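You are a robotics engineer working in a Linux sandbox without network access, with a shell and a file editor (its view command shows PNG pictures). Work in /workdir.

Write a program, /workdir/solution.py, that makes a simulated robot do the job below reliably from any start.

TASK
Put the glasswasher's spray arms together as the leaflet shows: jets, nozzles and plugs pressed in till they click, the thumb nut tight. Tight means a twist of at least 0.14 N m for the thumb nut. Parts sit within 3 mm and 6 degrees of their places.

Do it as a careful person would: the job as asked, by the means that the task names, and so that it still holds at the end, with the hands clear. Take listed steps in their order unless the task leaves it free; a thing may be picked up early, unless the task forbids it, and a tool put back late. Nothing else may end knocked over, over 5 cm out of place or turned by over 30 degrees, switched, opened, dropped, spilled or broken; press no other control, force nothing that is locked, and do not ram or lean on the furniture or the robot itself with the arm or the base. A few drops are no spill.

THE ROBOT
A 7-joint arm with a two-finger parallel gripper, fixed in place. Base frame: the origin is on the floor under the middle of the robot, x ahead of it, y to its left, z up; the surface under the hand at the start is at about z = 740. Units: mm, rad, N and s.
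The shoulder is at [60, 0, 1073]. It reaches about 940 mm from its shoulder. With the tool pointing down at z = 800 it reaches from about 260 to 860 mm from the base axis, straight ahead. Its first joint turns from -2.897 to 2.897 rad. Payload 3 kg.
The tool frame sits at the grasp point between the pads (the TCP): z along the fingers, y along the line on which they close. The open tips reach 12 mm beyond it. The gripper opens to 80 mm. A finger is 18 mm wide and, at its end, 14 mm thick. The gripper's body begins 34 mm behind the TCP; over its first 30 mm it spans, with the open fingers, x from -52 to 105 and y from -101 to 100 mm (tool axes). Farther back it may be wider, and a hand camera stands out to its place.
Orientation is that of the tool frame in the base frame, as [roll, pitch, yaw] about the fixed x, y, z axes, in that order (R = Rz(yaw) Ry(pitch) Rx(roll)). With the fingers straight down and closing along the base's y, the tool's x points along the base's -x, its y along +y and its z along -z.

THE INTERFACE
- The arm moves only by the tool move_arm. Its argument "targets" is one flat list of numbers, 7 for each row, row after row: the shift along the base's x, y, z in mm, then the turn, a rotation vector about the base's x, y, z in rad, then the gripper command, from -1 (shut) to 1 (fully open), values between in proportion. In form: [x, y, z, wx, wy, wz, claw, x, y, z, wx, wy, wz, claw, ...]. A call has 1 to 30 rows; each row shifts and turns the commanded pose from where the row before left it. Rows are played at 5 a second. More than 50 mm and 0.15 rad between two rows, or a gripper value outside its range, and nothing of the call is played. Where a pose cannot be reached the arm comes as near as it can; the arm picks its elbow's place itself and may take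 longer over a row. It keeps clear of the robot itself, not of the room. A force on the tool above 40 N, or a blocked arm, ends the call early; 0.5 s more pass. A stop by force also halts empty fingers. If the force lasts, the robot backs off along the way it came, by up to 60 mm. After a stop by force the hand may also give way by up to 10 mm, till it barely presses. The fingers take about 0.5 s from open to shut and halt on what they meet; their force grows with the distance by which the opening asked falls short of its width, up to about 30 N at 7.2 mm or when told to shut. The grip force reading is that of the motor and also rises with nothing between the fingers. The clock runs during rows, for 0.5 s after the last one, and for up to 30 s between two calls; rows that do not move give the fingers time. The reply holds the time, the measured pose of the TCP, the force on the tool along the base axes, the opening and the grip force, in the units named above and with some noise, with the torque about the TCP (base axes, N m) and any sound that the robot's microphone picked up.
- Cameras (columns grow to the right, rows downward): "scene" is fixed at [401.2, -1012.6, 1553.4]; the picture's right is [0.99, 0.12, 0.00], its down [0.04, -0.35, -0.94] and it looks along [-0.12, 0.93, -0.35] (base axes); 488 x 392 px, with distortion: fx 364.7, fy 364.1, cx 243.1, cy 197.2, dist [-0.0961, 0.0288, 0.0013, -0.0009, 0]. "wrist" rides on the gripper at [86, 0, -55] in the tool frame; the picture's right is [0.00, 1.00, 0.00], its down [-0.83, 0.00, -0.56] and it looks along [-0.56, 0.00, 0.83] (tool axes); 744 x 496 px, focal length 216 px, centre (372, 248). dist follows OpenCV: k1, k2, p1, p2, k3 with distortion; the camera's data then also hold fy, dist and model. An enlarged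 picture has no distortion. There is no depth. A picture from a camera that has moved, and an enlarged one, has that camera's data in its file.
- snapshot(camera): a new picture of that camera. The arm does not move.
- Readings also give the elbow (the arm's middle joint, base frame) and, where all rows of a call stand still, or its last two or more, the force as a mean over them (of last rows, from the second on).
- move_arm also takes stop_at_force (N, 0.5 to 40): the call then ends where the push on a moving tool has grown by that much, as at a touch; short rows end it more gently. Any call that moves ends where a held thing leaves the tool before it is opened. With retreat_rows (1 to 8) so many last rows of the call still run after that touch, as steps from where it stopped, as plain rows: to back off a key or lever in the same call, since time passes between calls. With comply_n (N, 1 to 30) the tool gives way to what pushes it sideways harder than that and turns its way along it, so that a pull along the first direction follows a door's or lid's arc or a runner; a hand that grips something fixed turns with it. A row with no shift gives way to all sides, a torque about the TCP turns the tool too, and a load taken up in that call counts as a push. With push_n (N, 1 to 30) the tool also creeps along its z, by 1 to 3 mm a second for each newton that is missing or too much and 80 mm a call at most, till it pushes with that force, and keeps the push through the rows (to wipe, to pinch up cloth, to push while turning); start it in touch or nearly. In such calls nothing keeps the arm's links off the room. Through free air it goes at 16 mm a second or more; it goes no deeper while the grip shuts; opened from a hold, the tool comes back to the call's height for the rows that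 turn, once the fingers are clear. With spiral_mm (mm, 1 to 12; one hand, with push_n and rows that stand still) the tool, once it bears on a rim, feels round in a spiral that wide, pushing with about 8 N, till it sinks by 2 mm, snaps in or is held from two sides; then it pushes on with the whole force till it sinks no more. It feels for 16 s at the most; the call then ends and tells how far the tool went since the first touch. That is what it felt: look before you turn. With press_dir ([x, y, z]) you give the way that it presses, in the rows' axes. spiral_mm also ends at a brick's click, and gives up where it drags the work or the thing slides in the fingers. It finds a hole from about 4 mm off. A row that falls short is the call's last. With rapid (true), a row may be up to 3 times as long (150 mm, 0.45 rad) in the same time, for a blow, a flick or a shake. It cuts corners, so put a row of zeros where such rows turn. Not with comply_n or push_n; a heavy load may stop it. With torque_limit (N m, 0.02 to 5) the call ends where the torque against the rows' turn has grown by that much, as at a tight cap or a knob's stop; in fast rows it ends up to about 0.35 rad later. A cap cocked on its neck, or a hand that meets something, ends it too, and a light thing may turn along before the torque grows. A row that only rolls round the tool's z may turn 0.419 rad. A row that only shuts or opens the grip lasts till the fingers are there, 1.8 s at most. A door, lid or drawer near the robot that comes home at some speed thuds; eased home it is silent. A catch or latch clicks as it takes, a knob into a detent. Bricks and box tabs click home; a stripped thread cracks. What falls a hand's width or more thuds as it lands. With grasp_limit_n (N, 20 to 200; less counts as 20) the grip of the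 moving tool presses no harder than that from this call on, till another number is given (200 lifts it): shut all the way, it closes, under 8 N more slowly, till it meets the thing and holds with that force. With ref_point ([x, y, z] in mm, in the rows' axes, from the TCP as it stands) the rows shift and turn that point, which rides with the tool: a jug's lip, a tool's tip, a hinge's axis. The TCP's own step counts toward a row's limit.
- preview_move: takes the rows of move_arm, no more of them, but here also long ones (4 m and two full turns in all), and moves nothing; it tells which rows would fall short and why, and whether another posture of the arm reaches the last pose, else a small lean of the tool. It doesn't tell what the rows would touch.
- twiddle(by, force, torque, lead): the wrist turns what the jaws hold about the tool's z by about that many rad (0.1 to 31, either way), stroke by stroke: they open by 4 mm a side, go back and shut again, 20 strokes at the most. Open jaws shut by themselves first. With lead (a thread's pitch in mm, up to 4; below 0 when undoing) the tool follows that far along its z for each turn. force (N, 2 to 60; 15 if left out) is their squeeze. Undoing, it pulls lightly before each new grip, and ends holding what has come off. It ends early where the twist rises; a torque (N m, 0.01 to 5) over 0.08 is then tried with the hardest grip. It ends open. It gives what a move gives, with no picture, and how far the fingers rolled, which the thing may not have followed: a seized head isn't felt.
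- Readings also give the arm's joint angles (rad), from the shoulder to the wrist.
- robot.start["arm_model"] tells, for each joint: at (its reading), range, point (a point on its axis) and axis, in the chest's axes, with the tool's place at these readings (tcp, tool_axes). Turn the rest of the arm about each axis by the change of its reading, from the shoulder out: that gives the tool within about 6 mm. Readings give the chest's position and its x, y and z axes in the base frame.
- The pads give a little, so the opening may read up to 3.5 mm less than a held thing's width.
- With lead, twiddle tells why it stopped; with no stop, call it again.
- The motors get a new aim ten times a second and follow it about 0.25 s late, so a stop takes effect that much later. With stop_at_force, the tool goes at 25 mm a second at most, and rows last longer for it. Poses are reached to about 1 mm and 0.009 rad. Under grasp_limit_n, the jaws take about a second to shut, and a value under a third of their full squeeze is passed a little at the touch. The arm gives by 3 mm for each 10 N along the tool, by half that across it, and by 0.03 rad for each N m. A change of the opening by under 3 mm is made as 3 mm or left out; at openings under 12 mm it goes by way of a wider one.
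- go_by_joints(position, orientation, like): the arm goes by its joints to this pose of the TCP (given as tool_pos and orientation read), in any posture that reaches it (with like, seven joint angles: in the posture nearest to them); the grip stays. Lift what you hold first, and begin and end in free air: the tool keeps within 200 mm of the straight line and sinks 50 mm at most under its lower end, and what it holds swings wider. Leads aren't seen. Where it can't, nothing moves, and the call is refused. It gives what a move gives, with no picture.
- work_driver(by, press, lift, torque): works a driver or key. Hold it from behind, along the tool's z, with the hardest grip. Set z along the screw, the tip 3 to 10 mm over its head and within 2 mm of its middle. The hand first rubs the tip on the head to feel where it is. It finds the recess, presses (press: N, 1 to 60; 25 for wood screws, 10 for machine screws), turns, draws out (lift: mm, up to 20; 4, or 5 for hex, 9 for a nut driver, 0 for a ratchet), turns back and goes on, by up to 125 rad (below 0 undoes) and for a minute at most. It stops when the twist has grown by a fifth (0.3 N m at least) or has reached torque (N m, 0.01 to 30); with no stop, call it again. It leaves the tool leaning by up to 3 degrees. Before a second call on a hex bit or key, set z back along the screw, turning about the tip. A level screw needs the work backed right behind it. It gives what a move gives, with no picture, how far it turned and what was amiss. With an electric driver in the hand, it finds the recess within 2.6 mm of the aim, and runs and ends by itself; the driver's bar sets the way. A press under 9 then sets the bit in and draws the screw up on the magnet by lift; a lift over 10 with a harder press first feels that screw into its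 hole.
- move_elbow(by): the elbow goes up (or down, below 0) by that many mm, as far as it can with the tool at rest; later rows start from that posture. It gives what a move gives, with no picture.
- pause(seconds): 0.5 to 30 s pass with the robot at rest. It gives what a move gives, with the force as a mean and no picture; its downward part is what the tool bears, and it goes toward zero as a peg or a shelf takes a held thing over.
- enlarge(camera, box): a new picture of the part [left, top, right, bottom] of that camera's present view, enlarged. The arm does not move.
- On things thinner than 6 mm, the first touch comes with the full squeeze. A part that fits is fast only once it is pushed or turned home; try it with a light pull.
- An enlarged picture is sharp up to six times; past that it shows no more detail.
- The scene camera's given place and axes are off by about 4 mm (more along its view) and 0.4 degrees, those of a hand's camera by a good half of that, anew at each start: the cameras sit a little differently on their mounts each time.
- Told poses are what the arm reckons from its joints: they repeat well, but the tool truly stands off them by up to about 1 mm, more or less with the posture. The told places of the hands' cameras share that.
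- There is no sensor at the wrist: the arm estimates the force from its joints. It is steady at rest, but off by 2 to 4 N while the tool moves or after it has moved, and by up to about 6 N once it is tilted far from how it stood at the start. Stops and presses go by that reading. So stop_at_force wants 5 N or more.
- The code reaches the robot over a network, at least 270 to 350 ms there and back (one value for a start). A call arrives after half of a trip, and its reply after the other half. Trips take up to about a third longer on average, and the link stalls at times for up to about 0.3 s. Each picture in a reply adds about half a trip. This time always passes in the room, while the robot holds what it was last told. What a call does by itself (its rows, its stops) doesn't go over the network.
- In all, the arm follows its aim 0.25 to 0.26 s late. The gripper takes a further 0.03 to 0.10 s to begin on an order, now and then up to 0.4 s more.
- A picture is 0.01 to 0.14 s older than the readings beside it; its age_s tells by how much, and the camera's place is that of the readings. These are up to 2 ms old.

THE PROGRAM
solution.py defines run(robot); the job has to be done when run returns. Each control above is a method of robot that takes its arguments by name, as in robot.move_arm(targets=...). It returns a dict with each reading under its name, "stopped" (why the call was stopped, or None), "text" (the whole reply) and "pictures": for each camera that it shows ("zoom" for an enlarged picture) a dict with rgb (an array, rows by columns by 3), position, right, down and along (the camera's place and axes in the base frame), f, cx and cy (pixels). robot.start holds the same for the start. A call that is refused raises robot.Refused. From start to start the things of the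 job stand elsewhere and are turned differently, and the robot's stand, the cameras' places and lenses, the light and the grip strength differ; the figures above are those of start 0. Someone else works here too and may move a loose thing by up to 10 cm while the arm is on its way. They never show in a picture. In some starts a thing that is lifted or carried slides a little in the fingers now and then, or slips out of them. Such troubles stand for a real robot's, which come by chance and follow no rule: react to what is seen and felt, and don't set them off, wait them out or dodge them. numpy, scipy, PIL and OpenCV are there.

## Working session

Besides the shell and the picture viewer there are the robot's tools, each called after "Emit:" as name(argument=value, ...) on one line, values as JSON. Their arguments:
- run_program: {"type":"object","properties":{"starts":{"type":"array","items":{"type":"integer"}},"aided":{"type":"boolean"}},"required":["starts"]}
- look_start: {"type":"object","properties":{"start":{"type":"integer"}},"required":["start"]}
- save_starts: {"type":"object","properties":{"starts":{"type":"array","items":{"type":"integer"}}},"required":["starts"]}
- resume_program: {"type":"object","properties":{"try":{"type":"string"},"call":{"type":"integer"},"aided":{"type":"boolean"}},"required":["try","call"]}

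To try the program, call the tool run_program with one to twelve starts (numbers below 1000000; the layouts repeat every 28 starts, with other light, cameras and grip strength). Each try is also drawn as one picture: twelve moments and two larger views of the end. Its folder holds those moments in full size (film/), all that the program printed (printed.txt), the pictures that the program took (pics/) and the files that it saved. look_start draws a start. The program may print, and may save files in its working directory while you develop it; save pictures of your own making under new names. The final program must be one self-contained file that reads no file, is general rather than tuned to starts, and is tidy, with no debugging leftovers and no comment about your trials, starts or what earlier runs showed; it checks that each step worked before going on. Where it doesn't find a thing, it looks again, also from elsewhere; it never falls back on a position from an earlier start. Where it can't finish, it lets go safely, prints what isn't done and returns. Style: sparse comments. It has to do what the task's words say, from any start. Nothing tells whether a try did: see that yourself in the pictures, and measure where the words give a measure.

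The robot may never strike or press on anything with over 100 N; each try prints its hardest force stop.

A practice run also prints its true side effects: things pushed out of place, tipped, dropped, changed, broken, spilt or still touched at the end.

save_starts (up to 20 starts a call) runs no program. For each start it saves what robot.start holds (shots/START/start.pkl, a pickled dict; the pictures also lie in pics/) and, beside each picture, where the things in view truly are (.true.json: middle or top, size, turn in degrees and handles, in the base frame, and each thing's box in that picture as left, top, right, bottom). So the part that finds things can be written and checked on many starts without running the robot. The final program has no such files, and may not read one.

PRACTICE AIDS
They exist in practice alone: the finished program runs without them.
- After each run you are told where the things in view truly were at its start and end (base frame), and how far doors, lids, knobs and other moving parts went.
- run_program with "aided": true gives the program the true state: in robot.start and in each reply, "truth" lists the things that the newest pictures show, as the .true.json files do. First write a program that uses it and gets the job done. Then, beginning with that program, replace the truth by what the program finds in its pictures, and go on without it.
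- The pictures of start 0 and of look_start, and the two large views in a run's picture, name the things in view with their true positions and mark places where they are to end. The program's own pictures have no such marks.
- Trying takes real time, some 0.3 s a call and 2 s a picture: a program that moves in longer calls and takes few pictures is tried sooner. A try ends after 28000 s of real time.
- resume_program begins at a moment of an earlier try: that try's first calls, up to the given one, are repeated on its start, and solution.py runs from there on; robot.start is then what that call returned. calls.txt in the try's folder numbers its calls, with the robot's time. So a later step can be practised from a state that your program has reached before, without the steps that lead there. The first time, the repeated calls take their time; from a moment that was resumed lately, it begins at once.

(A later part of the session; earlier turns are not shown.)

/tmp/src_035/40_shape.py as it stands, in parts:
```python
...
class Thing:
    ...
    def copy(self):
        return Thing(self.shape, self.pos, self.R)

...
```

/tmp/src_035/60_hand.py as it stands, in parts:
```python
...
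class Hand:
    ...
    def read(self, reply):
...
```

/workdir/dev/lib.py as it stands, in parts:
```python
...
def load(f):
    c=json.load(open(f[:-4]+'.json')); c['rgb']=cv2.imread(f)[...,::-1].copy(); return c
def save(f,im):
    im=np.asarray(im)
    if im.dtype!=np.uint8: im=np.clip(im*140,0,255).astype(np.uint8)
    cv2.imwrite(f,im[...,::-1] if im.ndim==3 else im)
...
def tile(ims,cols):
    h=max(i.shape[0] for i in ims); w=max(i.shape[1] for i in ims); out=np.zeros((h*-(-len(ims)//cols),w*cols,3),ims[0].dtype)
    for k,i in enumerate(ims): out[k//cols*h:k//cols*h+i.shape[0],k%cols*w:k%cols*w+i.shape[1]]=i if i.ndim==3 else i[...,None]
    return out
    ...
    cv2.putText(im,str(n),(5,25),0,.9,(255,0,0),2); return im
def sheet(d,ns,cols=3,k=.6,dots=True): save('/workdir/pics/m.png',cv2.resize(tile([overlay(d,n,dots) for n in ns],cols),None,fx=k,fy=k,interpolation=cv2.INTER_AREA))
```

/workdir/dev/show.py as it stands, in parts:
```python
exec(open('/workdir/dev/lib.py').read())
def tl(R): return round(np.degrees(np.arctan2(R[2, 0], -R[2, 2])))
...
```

```bash
cd /workdir; ls runs/035_start112; ls runs/035_start112/pics | tail -4; tail -12 runs/035_start112/calls.txt; cat > /tmp/a.py <<'E'
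import glob,cv2,numpy as np
ds=sorted(glob.glob('/workdir/runs/035_start*'))
ims=[]
for d in ds:
    im=cv2.imread(d+'/film.png')[600:1000,660:1260].copy(); cv2.putText(im,d[-3:],(5,28),0,1,(0,0,255),2); ims.append(im)
for k in (0,1):
    part=ims[6*k:6*k+6]; cv2.imwrite(f'/workdir/pics/end{k}.png',np.vstack([np.hstack(part[:3]),np.hstack(part[3:])]))
E
python3 /tmp/a.py
```

```text
calls.txt
film
film.png
pics
printed.txt
solution.py
848_zoom.json
848_zoom.png
860_zoom.json
860_zoom.png
790 1592.5 s move_arm
791 1595.6 s move_arm
792 1647.7 s twiddle
793 1648.8 s move_arm
794 1702.8 s twiddle
795 1703.9 s move_arm
796 1765.2 s twiddle
797 1766.5 s move_arm
798 1768.2 s move_arm
799 1769.4 s move_arm
800 1769.8 s enlarge
801 1772.0 s move_arm
```

View /workdir/pics/end0.png

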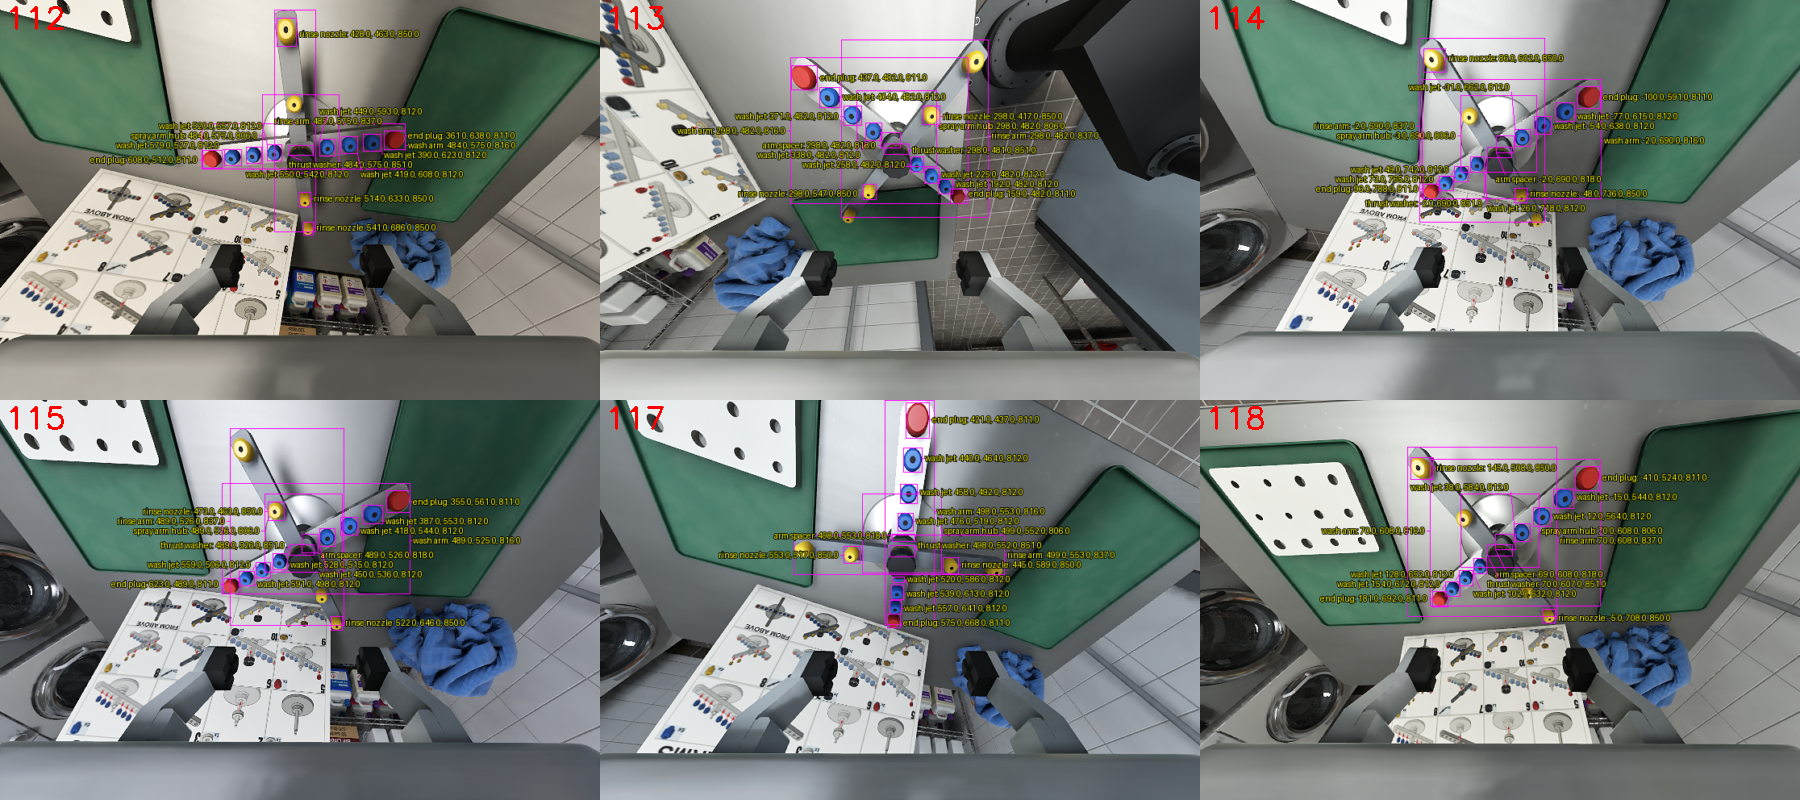

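View /workdir/pics/end1.png

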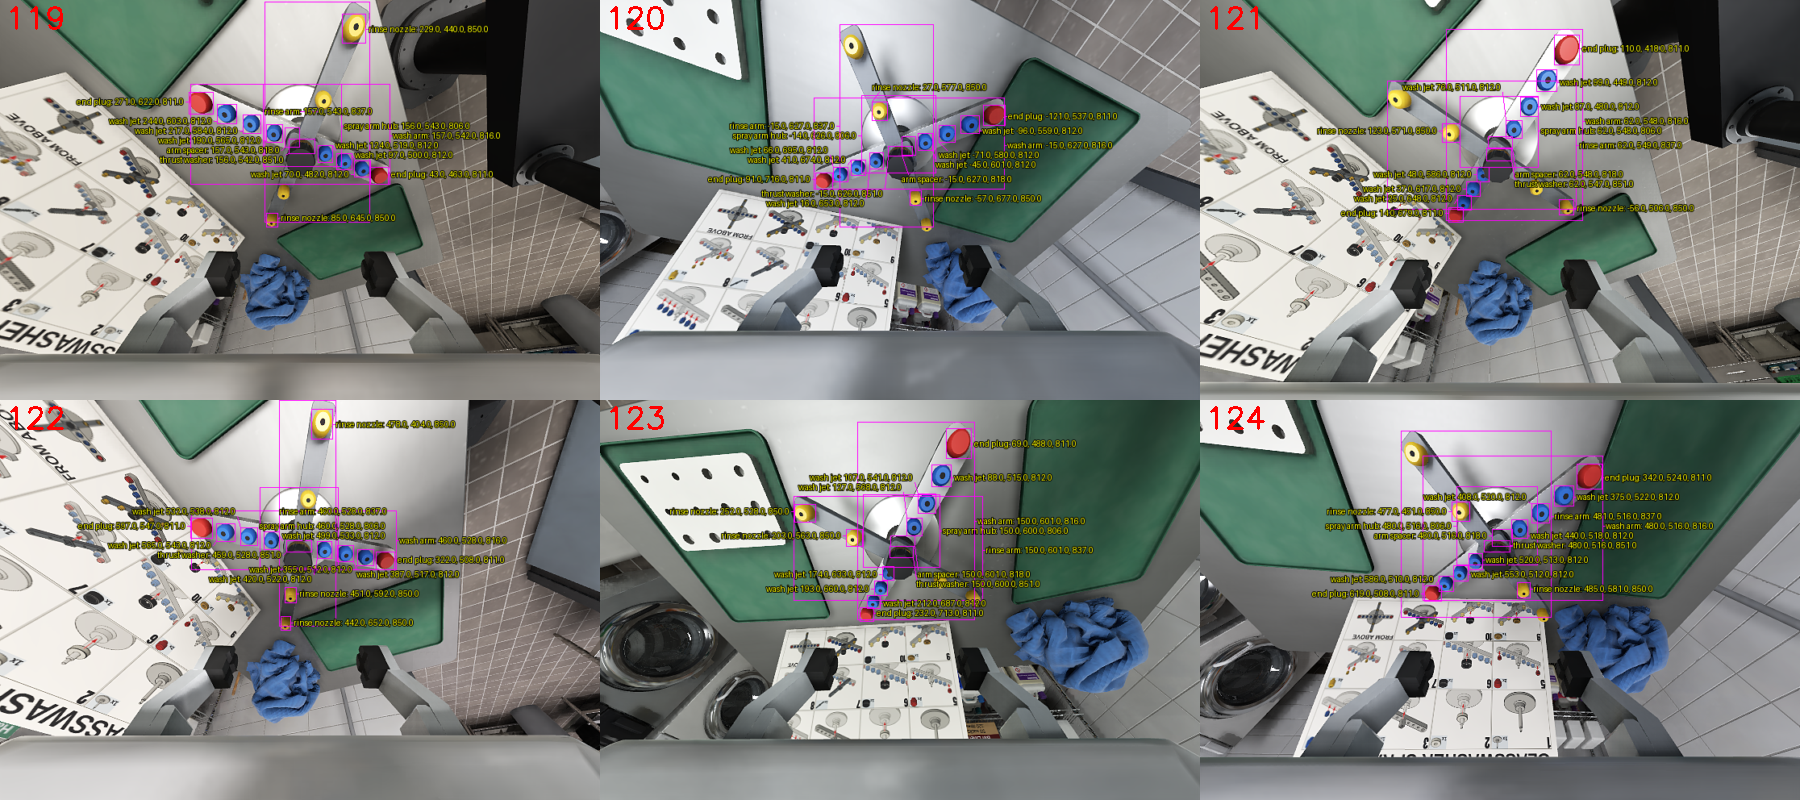

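```bash
cd /workdir; head -8 runs/035_start112/calls.txt; ls runs/035_start112/pics | wc -l; grep -c "enlarge\|snapshot" runs/035_start112/calls.txt; ls runs/035_start112/pics | grep png | tr '\n' ' '; cat runs/035_start112/pics/860_zoom.json; echo; cat > /tmp/a.py <<'E'
import glob,re
S={'go_by_joints':'G','move_arm':'m','enlarge':'E','snapshot':'S','twiddle':'T'}
for d in sorted(glob.glob('/workdir/runs/035_start*'))[:2]+['/workdir/runs/034_start107']:
    C=[l.split() for l in open(d+'/calls.txt') if l.split() and l.split()[0].isdigit()]
    print(d[-3:],''.join(S.get(c[3],'?') for c in C))
E
python3 /tmp/a.py
```

```text
1 2.3 s go_by_joints
2 2.7 s snapshot
3 5.5 s go_by_joints
4 6.0 s snapshot
5 6.5 s enlarge
6 7.5 s enlarge
7 10.1 s go_by_joints
8 10.4 s enlarge
278
137
000_scene.png 000_wrist.png 002_wrist.png 005_wrist.png 006_zoom.png 007_zoom.png 009_zoom.png 012_zoom.png 014_zoom.png 019_zoom.png 021_zoom.png 024_zoom.png 028_zoom.png 030_zoom.png 043_zoom.png 046_zoom.png 056_zoom.png 064_zoom.png 067_zoom.png 077_zoom.png 081_zoom.png 090_zoom.png 095_zoom.png 097_zoom.png 113_zoom.png 115_zoom.png 118_zoom.png 123_zoom.png 130_zoom.png 133_zoom.png 143_zoom.png 146_zoom.png 157_zoom.png 173_zoom.png 175_zoom.png 182_zoom.png 185_zoom.png 193_zoom.png 205_zoom.png 207_zoom.png 216_zoom.png 219_zoom.png 226_zoom.png 241_zoom.png 244_zoom.png 252_zoom.png 255_zoom.png 265_zoom.png 277_zoom.png 279_zoom.png 285_zoom.png 288_zoom.png 296_zoom.png 307_zoom.png 310_zoom.png 318_zoom.png 321_zoom.png 329_zoom.png 344_zoom.png 346_zoom.png 358_zoom.png 366_zoom.png 368_zoom.png 370_zoom.png 373_zoom.png 380_zoom.png 382_zoom.png 392_zoom.png 396_zoom.png 406_zoom.png 420_zoom.png 422_zoom.png 431_zoom.png 434_zoom.png 441_zoom.png 458_zoom.png 460_zoom.png 467_zoom.png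 470_zoom.png 477_zoom.png 483_zoom.png 485_zoom.png 494_zoom.png 497_zoom.png 504_zoom.png 511_zoom.png 513_zoom.png 527_zoom.png 529_zoom.png 532_zoom.png 535_zoom.png 540_zoom.png 542_zoom.png 552_zoom.png 555_zoom.png 567_zoom.png 590_zoom.png 592_zoom.png 605_zoom.png 607_zoom.png 609_zoom.png 612_zoom.png 618_zoom.png 620_zoom.png 630_zoom.png 633_zoom.png 645_zoom.png 658_zoom.png 660_zoom.png 674_zoom.png 676_zoom.png 678_zoom.png 682_zoom.png 687_zoom.png 689_zoom.png 698_zoom.png 701_zoom.png 712_zoom.png 740_zoom.png 742_zoom.png 759_zoom.png 761_zoom.png 763_zoom.png 765_zoom.png 768_zoom.png 770_zoom.png 778_zoom.png 781_zoom.png 792_zoom.png 815_zoom.png 817_zoom.png 823_zoom.png 826_zoom.png 833_zoom.png 836_zoom.png 839_zoom.png 845_zoom.png 848_zoom.png 860_zoom.png {"position": [438.3, 503.3, 982.0], "right": [-0.8385, 0.5448, 0.0007], "down": [0.4545, 0.6989, 0.5522], "along": [0.3003, 0.4634, -0.8336], "f": 524.8, "cx": 393.9, "cy": 266.5, "age_s": 0.045}
112 GSGSEEGEGEGEmGmEGEGEGmEmEmmmmmGGmEmmEmmmmmmmEmGmmmEmEmmmmmGmEmmEmmmmmmmEGmmEmEmmmmGmmmmmmGEGEGEmGmmEmGmmmEmEmmmmmGmmEmmEmmmmmmGmmEmmmmmmmmmGmmmEmEmmmmGEmmEmmmmmGEmmmmmmmmGmEmEmmmmmGmEmmEmmmmmGEmmmmmmmmmGmmmEmEmmmmmGmEmmEmmmmmmGmEmmmmmmmmGmEmEmmmmGEmmEmmmmmGEmmmmmmmmGmEmEmmmmmGmEmmEmmmmmGEmmmmmmmmmGmmmEmEmmmmmGGmmmEmmmmmmGEGEGEGmEmGmmmEmEmmmmmGGmmEmmEmmmmmmGmmEmmmmmmmmmmGmEmEmmmmmGmmEmmEmmmmmGEmmmmmmmmmmmGmmmEmEmmmmGEmmEmmmmmmEmGmmmEmEmmmmmGmEmmEmmmmmmEmGmmmEmEmmmmGmmmmmmmGEGEGEGmEmGmmEmEmmmmmGGmmEmmEmmmmmmmGmmEmmmmmmmmmmmmmmmmmGmmmEmEmmmmGmmmmmmGEGEGEGmEmGmmEmEmmmmmGGmmEmmEmmmmmmmmGmmEmmmmmmmmmGmEmEmmmmGmmmmmmmGEGEGEGmEmGmmEmEmmmmmGGmEmmEmmmmmmmGmmEmmmmmmmmmmmmmmmmmmmmGmmmGmEmEmmmmmGmmmmmmmmGEGEGEGEGmEmEmmmmmGmEmmEmmmmmmmGmEmmmmmmmmmmmmmmmmGmmmGmEmEmmmmGEmmEmmmmmmEGmEmEmmmmGEmmEmmTmTmTmmmEm
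113 GSGSGSEEGEGEGEmGmEGEGEGmEmEmmmmmGmEmmEmmmmmmEmGmmmEmEmmmmGEmmEmmmmmmEGmmEmEmmmmGmmmmmmGEGEGEGEGmEmEmmmmmGGmmEmmEmmmmmmGmmEmmmmmmmmGmmmEmEmmmmGmmmmmmGEGEGEGEGmEmEmmmmmGGmEmmEmmmmmmGmmEmmmmmmmmGmEmEmmmmGEmmEmmmmmGEmmmmmmmmGmEmEmmmmGEmmEmmmmmmGmEmmmmmmmmGmmmEmEmmmmmGmEmmEmmmmmmGmEmmmmmmmmGmmmEmEmmmmmGmEmmEmmmmmGEmmmmmmmmmGmmmEmEmmmmGEmmEmmmmmGEmmmmmmmmmmGmEmEmmmmmGmEmmEmmmmmGEmmmmmmmmmmGmmmEmEmmmmmGmEmmEmmmmmmEmGmmmEmEmmmmGmEmGEGEGEGEGmEmEmmmmGEmmEmmmmmmEmGmmmEmEmmmmGmmmmmmGEGEGEGEGmEmEmmmmmGGmmEmmEmmmmmmmGmmEmmmmmmmmmmmmmmmGmmmEmEmmmmGmmmmmmGEGEGEGEGmEmEmmmmmGGmmEmmEmmmmmmmmmmGGmmEmmmmmmmmGmEmEmmmmGEmmEmmmmmmGEmmmmmmmmmmmmmmmGmmmGmEmEmmmmGEmmEmmmmmmGEmmmmmmmmmmmmmmmmmmmmmmGmmmGmEmEmmmmGEmmEmmmmmmEGmEmEmmmmGEmmEmmTmTmTmmmEm
107 GSGSEEGEGEGEGEGEGEGmEmEmmmmGEmmEmmmmmmEmGmmEmEmmmmmGmEmmEmEmmmmmmEmGmmmEmEmmmmmGGmEmmEmmmmmmGmmEmmmmmmmmGmEmEmmmmmGmmEmmEmmmmmGEmmmmmmmmmGmmmEmGEGEGEGEGmEmEmmmmGEmmEmmmmmGEmmmmmmmmGmEmEmmmmmGmEmmEmmmmmmGmEmmmmmmmmmGmmEmEmmmmmGGEGEGEGEGmmEmEmmmmmGGmmEmmEmmmmmmGmmEmmmmmmmmGmEmEmmmmmGmEmmEmmmmmmGmEmmmmmmmmGmmmEmEmmmmGEmmEmmmmmGEmmmmmmmmmmmGmEmEmmmmmGmEmmEmmmmmGEmmmmmmmmmmGmmmEmEmmmmmGGmEmmEmmmmmmEmGmmmEmEmmmmmGGEGEGEGEGmmEmEmmmmmGmEmmEmmmmmmEGmmmEmEmmmmmGmmmmmmmGEGEGEmGmmEmGmmmEmEmmmmmGGmmEmmEmmmmmmmGmmEmmmmmmmmmmmmmGmEmEmmmmGmmGEGEGEGEGmEmEmmmmmGGmmEmmEmmmmmmmGmmEmmmmmmmmmGmEmEmmmmGEmmEmmmmmmGEmmmmmmmmmmmmmmmmmmmmmmGmmmGmEmEmmmmGEmmEmmmmmmGEmmmmmmmmmmmmmmmGmmmGmEmEmmmmGEmmEmmmmmmEGmEmEmmmmGEmmEmmTmTmTmmmEm
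```

```bash
cd /workdir; cat > /tmp/a.py <<'E'
import glob,re,json,numpy as np
S={'go_by_joints':'G','move_arm':'m','enlarge':'E','snapshot':'S','twiddle':'T'}
for d in sorted(glob.glob('/workdir/runs/035_start*')):
    C=[l.split() for l in open(d+'/calls.txt') if l.split() and l.split()[0].isdigit()]
    s=''.join(S.get(c[3],'?') for c in C)
    pics=[f for f in sorted(glob.glob(d+'/pics/*.json')) if '/000_' not in f]; idx=[i for i,c in enumerate(s) if c in 'ES']
    assert len(pics)==len(idx),(len(pics),len(idx)); P=dict(zip(idx,pics))
    print(d[-3:],'twiddles',s.count('T'),'?',s.count('?'),'takes',len(re.findall('EmEmmm',s)))
    for m in re.finditer(r'(G+m{0,3}Em?){3,}',s):
        if m.start()<12: continue
        e=[i for i in idx if m.start()<=i<m.end()]; c=json.load(open(P[e[0]])); p=np.array(c['position']); a=np.array(c['along']); dist=(752-p[2])/a[2]
        print('   call',m.start()+1,s[max(0,m.start()-22):m.start()].rjust(22),'|',m.group(0),'dist %.0f'%dist,(p+a*dist)[:2].round(),P[e[0]].split('/')[-1][:3], '' if dist<215 else '<<<')
E
python3 /tmp/a.py
```

```text
112 twiddles 3 ? 0 takes 24
   call 90 mmmmEGmmEmEmmmmGmmmmmm | GEGEGEmGmmEmGmmmEm dist 272 [501. 467.] 113 <<<
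   call 323 mmEmEmmmmmGGmmmEmmmmmm | GEGEGEGmEmGmmmEm dist 270 [586. 458.] 366 <<<
   call 477 mEmGmmmEmEmmmmGmmmmmmm | GEGEGEGmEmGmmEm dist 271 [588. 437.] 527 <<<
   call 552 mmmmGmmmEmEmmmmGmmmmmm | GEGEGEGmEmGmmEm dist 271 [589. 438.] 605 <<<
   call 619 mmmmmGmEmEmmmmGmmmmmmm | GEGEGEGmEmGmmEm dist 270 [588. 437.] 674 <<<
   call 701 mmmGmEmEmmmmmGmmmmmmmm | GEGEGEGEGmEm dist 271 [257. 750.] 759 <<<
113 twiddles 3 ? 0 takes 23
   call 87 mmmmEGmmEmEmmmmGmmmmmm | GEGEGEGEGmEm dist 270 [611. 592.] 109 <<<
   call 149 mmmmGmmmEmEmmmmGmmmmmm | GEGEGEGEGmEm dist 271 [612. 593.] 180 <<<
   call 424 mmEmmmmmmEmGmmmEmEmmmm | GmEmGEGEGEGEGmEm dist 153 [162. 744.] 472 
   call 476 mmEmGmmmEmEmmmmGmmmmmm | GEGEGEGEGmEm dist 271 [705. 458.] 526 <<<
   call 546 mmmmGmmmEmEmmmmGmmmmmm | GEGEGEGEGmEm dist 270 [635. 549.] 599 <<<
114 twiddles 3 ? 0 takes 21
   call 369 mmEmmmmmmEmGmmmEmEmmmm | GmEmGEGEGEGEGmEm dist 152 [-377.  558.] 415 
   call 420 mmmmmEGmEmEmmmmGmmmmmm | GEGEGEGEGmEm dist 272 [270. 769.] 467 <<<
   call 486 mmmmmmGmEmEmmmmGmmmmmm | GEGEGEGEGmEm dist 271 [270. 768.] 536 <<<
115 twiddles 3 ? 0 takes 22
   call 30 EGEGEGEGEGEGEGmEmEmmmm | GmEmGEGEGEGEGmEm dist 170 [618. 251.] 041 
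   call 104 mmmmmEGmEmEmmmmGmmmmmm | GEGEGEGEGmEm dist 271 [732. 380.] 127 <<<
   call 444 mmEmGmmmEmEmmmmGmmmmmm | GEGEGEGEGmEm dist 272 [796. 355.] 489 <<<
   call 514 mmmmGmmmEmEmmmmGmmmmmm | GEGEGEGEGmEm dist 272 [796. 355.] 562 <<<
117 twiddles 3 ? 0 takes 22
   call 408 mEmGmmmEmEmmmmGmmmmmmm | GEGEGEGEGmmEm dist 271 [758. 472.] 457 <<<
   call 476 mmmmGmmmEmEmmmmmGmmmmm | GEGEGEGEGmEm dist 430 [269. 890.] 528 <<<
   call 554 mGmmEmEmmmmmGmmmEmmmmm | GEGEGEGEGmEm dist 272 [260. 834.] 609 <<<
   call 700 mEmEmmmmmmmmmmmmEmmmmm | GEGEGEGEGmmEm dist 271 [799. 491.] 762 <<<
118 twiddles 3 ? 0 takes 22
   call 292 GmmmEmEmmmmmGmmmEmmmmm | GEGEGEGEGmmEm dist 271 [-245.  684.] 334 <<<
   call 447 mEGmmEmEmmmmmGmmmmmmmm | GEGEGEGEGmEm dist 271 [-266.  683.] 497 <<<
   call 657 EmGmmmEmEmmmmGmEmmmmmm | GEGEGEGEGmEm dist 270 [350. 805.] 714 <<<
119 twiddles 3 ? 0 takes 26
   call 168 mmmEmEmmmmmGGmmmEmmmmm | GEGEGEGmEGmEm dist 271 [-135.  643.] 201 <<<
   call 232 mGmmEmEmmmmmGmmmEmmmmm | GEmGmEmGmEGEGmEm dist 272 [ 29. 808.] 271 <<<
   call 480 mmEGmEmEmmmmmGmmmmmmmm | GEGEGEmGmmEmGmmEm dist 271 [-158.  641.] 530 <<<
   call 585 mmmGmEmEmmmmGmmmmmmmmm | GEGEGEGEm dist 303 [558. 507.] 639 <<<
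   call 615 mmGmEmEmmmmmGmmmmmmmmm | GEGEGEmGmmEmGmmmEm dist 272 [-160.  643.] 671 <<<
   call 710 mmmGmEmEmmmmmGmmmmmmmm | GEGEGEmGmmEmGmmEm dist 270 [-158.  641.] 768 <<<
   call 777 mmmmmmmmmmmmmmmmmmGmmm | GmEmGEGEGEGEGmEm dist 152 [365. 706.] 838 
   call 827 mmmmEGmEmEmmmmGmEmmmmm | GEGEGEGEGmEm dist 270 [438. 756.] 888 <<<
120 twiddles 3 ? 0 takes 23
   call 290 GmmmEmEmmmmmGGmmEmmmmm | GEGEGEGEGmEm dist 272 [279. 805.] 330 <<<
   call 437 mmmmmEGmEmEmmmmGmmmmmm | GEGEGEGmEmGmmEm dist 271 [168. 686.] 484 <<<
   call 502 mmmmmmmmmmmmGmEmEmmmmm | GmEmGEGEGEGEGmEm dist 161 [350. 458.] 553 
   call 534 GEGmEmEmmmmmGmmEmmmmmm | GEGEGEGmEmGmmEm dist 271 [168. 686.] 585 <<<
   call 707 mEmGmmmEmEmmmmGmEmmmmm | GEGEGEGEGmEm dist 272 [323. 823.] 763 <<<
121 twiddles 3 ? 0 takes 21
   call 96 mEmEmmmmmGGmmmmEmmmmmm | GmEGEGEmGmmEmGmmmEm dist 271 [-161.  637.] 121 <<<
   call 437 EGmmEmEmmmmmGmmmmmmmmm | GEmGmEmGmEmGmEmGmmmEm dist 271 [-158.  719.] 485 <<<
   call 509 mmmGmEmEmmmmmGmmmmmmmm | GEGEGEGmEmGmmEm dist 270 [-323.  586.] 560 <<<
122 twiddles 4 ? 0 takes 22
   call 244 mmmmmmGmEmEmmmmGmmmmmm | GEGEGEGEGmmEm dist 272 [801. 312.] 278 <<<
   call 273 EGmmEmEmmmmmGGmmEmmmmm | GEGEGEGEGmEm dist 271 [800. 312.] 310 <<<
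   call 336 mGmmmEmEmmmmmGmmEmmmmm | GEGEGEGEGmEm dist 272 [255. 731.] 376 <<<
   call 484 mEGmmEmEmmmmmGmmmmmmmm | GEGEGEGEGmEm dist 272 [209. 732.] 529 <<<
123 twiddles 3 ? 0 takes 25
   call 117 mEmmmmmmmmGmEmEmmmmGmm | GEGEGEGEGmEm dist 429 [299. 824.] 144 <<<
   call 145 GEGmEmEmmmmmGmmmEmmmmm | GEGEGEmGmmEmGmmmEm dist 272 [-131.  672.] 176 <<<
   call 425 mmmmmmEmGmmmEmEmmmmGmm | GEGEGEGEGmEm dist 429 [-299.  737.] 473 <<<
   call 474 mmEmGmmmEmEmmmmGmmmmmm | GEGEGEGEGmEm dist 273 [441. 767.] 524 <<<
   call 538 mmmmGmmmEmEmmmmmGmmmmm | GEGEGEGEGmEm dist 432 [-173.  745.] 591 <<<
   call 690 mmmmmmGmmmGmmEmEmmmmmm | GEGEGEGEGmmEm dist 429 [355. 766.] 747 <<<
   call 740 mmEGmEmEmmmmmGmmEmmmmm | GEGEGEGEGmEm dist 271 [440. 765.] 799 <<<
124 twiddles 3 ? 0 takes 21
   call 422 mmEmGmmmEmEmmmmGmmmmmm | GEGEGEGEGmEm dist 272 [614. 351.] 471 <<<
   call 474 mmmmGmmmEmEmmmmGmmmmmm | GEGEGEGEmGmmEmGEGEGEGEGmmEm dist 272 [614. 352.] 526 <<<
   call 643 mGmmmGmEmEmmmmGmEmmmmm | GEGEGEGEGmmEm dist 272 [671. 436.] 700 <<<
```

```bash
cd /workdir; cat > /tmp/a.py <<'E'
exec(open('/workdir/dev/lib.py').read())
ims=[]
for s,n in ((117,528),(123,144),(123,473),(123,591),(123,747),(119,639)):
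    fs=sorted(glob.glob(f'/workdir/runs/035_start{s}/pics/*.png')); k=[i for i,f in enumerate(fs) if f.split('/')[-1].startswith(f'{n:03d}')][0]
    for f in (fs[k-1],fs[k],fs[k+1],fs[k+5]):
        im=cv2.resize(cv2.imread(f)[...,::-1],(372,248),interpolation=cv2.INTER_AREA).copy(); cv2.putText(im,f"{s} {f.split('/')[-1][:3]}",(4,18),0,.6,(255,0,0),2); ims.append(im)
save('/workdir/pics/m.png',tile(ims,4))
ims=[]
for d in sorted(glob.glob('/workdir/runs/035_start*')):
    f=sorted(glob.glob(d+'/pics/*.png'))[-1]; im=cv2.resize(cv2.imread(f)[...,::-1],(372,248),interpolation=cv2.INTER_AREA).copy(); cv2.putText(im,d[-3:],(4,18),0,.6,(255,0,0),2); ims.append(im)
save('/workdir/pics/n.png',tile(ims,4))
E
python3 /tmp/a.py
```

```text
(no output)
```

View /workdir/pics/m.png

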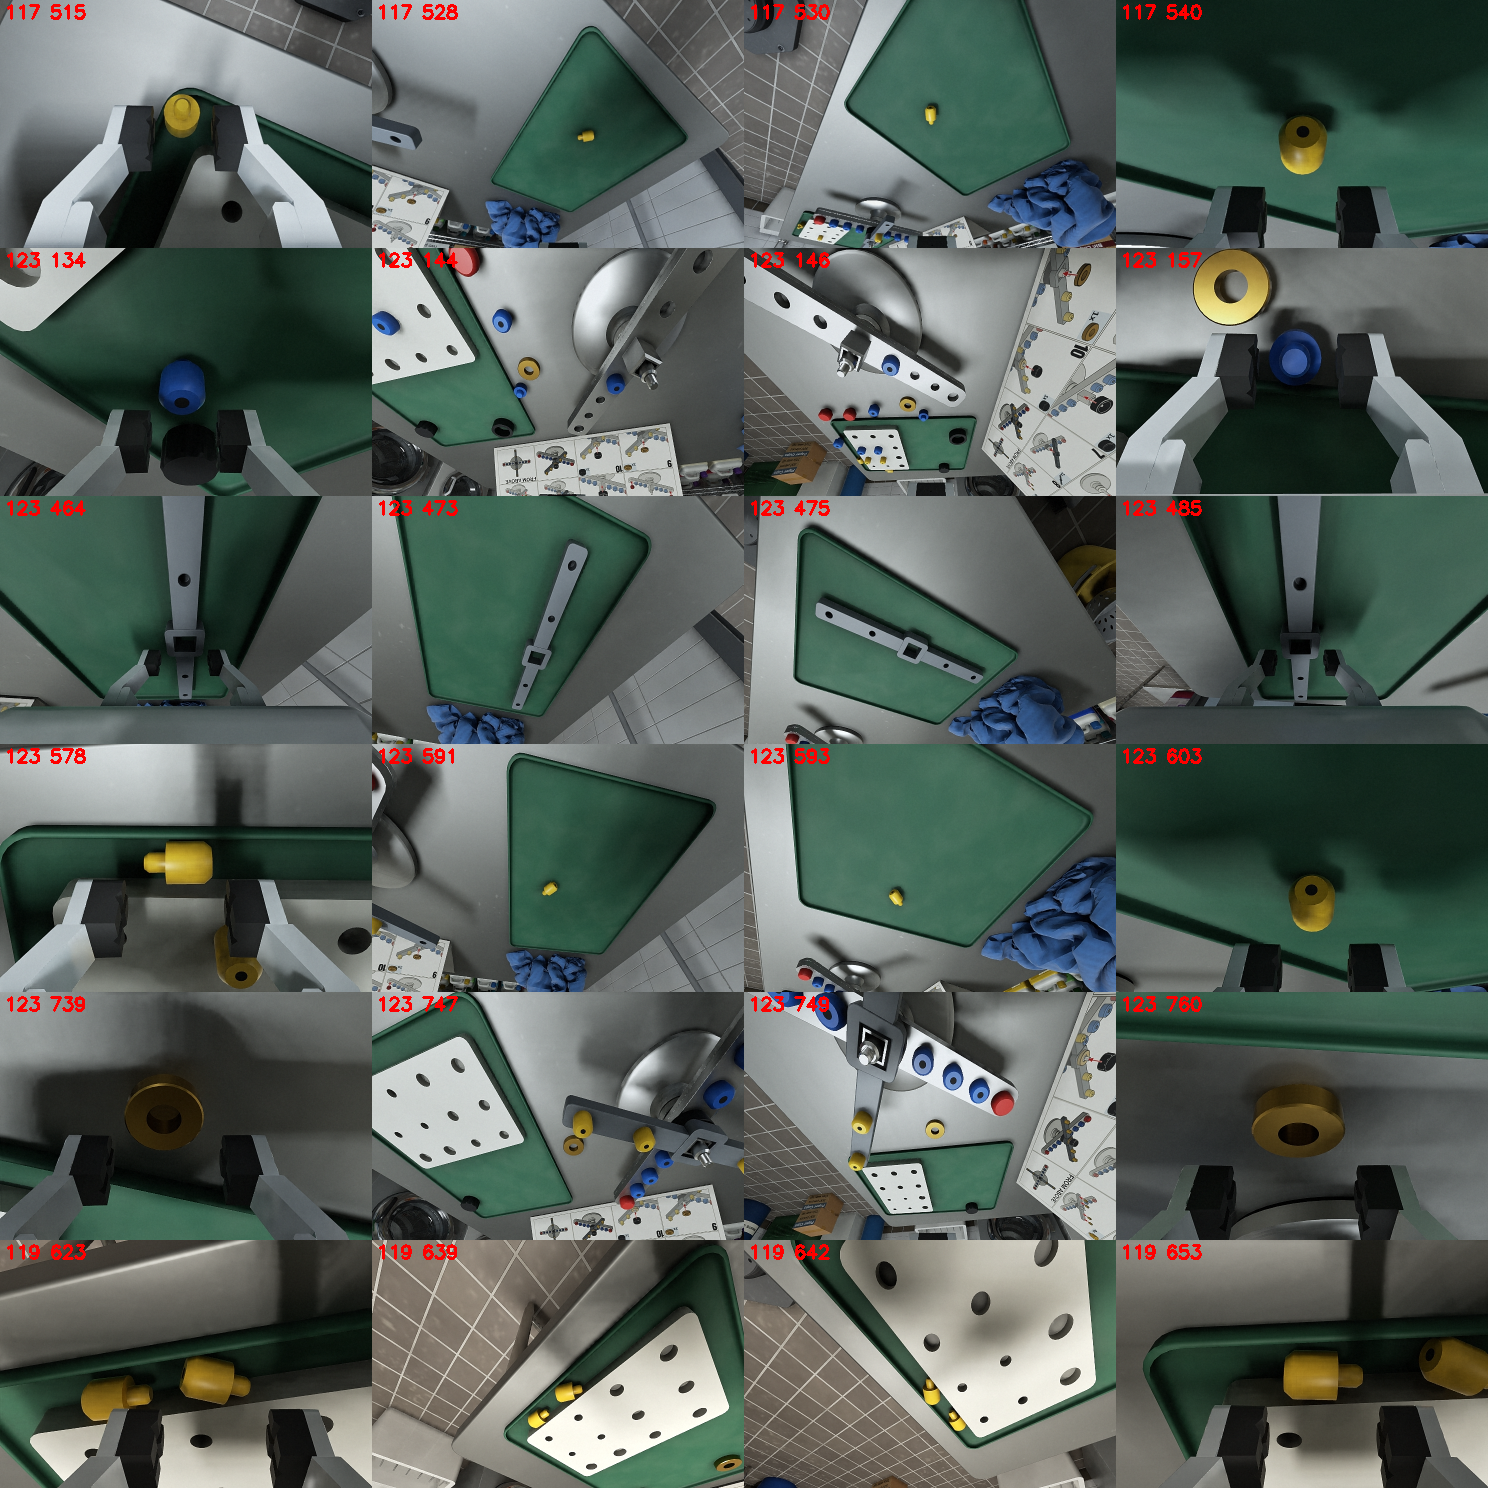

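View /workdir/pics/n.png

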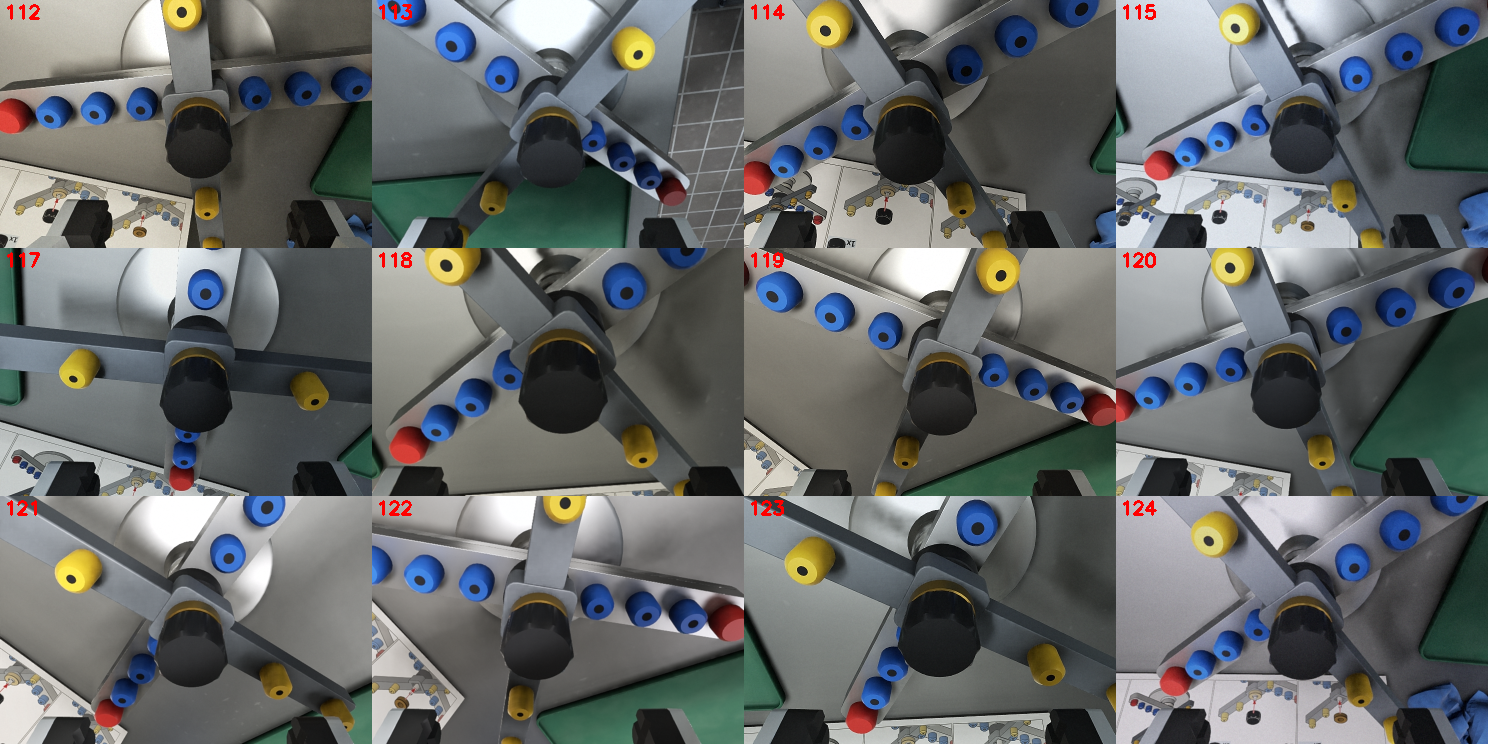

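```bash
cd /workdir; cmp solution.py runs/035_start124/solution.py && echo same; cat runs/035_start*/printed.txt | sort | uniq -c; grep -h "screw_down" runs/034_start11[016]/log.txt | cut -c1-560; grep -n "^import\|^from" solution.py; grep -n "#" solution.py; grep -n -i "start [0-9]\|trial run\|debug\|todo\|earlier run" solution.py
```

```text
same
     12 The spray arms are assembled.
[829] screw_down: clock: 1803.3 | tool_pos: [31.2, 580.7, 872.7] | orientation: [-3.131, -0.027, -1.204] | force: [-1.5, -0.5, 2.2] | mean force: [-1.41, -0.47, 2.16] | moment: [0.31, -0.06, 0.23] | width: 54.9 | gripper_force: 0.1 | joint angles: [1.161, 0.438, 0.469, 2.079, -0.326, 0.716, -0.091] | elbow: [105.9, 199.0, 1328.1] | chest position: [-0.0, 0.0, 1073.0] | chest axes: [[1.0, 0.0, 0.0], [0.0, 1.0, 0.0], [0.0, 0.0, 1.0]] | fingers rolled: 11.921 | strokes: 7 | stopped: the twist at the wrist rose to th 
[773] screw_down: clock: 1671.6 | tool_pos: [337.7, 487.3, 870.9] | orientation: [-3.131, -0.018, -1.833] | force: [0.6, 0.8, -0.9] | mean force: [0.7, 0.66, -0.85] | moment: [-0.07, -0.05, 0.03] | width: 53.0 | gripper_force: 0.2 | joint angles: [1.286, 0.354, -0.229, 2.171, 0.106, 0.642, -0.325] | elbow: [130.1, 172.1, 1342.0] | chest position: [-0.1, -0.1, 1073.0] | chest axes: [[1.0, 0.0, 0.0], [0.0, 1.0, 0.0], [0.0, 0.0, 1.0]] | fingers rolled: 11.921 | strokes: 7 | stopped: the twist at the wrist rose to th 
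[746] screw_down: clock: 1608.8 | tool_pos: [384.5, 486.2, 873.6] | orientation: [-3.126, 0.012, -2.143] | force: [0.4, -1.2, 0.5] | mean force: [0.37, -1.23, 0.35] | moment: [0.05, 0.06, -0.1] | width: 54.4 | gripper_force: 0.0 | joint angles: [1.066, 0.387, -0.082, 2.103, 0.024, 0.641, -0.028] | elbow: [160.1, 167.9, 1335.2] | chest position: [-0.1, 0.0, 1073.0] | chest axes: [[1.0, 0.0, 0.0], [0.0, 1.0, 0.0], [0.0, 0.0, 1.0]] | fingers rolled: 11.764 | strokes: 7 | stopped: the twist at the wrist rose to the t 
2:import copy
3:import itertools
4:from types import SimpleNamespace
6:import cv2
7:import numpy as np
8:from scipy import ndimage
9:from scipy.spatial.transform import Rotation
842:        # A hand that tips over on its way needs more room than one that keeps its slant.
1162:    # Size tells little about depth, so guesses that fix the depth come first.
1430:        # The two arms have play between them, so only the upper one is followed.
1713:            # Round parts may roll, so they are kept from the table's front edge and from the limit of reach.
1774:                # The fingertips may brush the tray's rim.
2067:            # The rinse arm rocks on the sleeve and then springs, so a miss is felt only well below the seat.
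2160:            # The push gives way sideways, and leans toward the spindle so that the hub does not tip.
```

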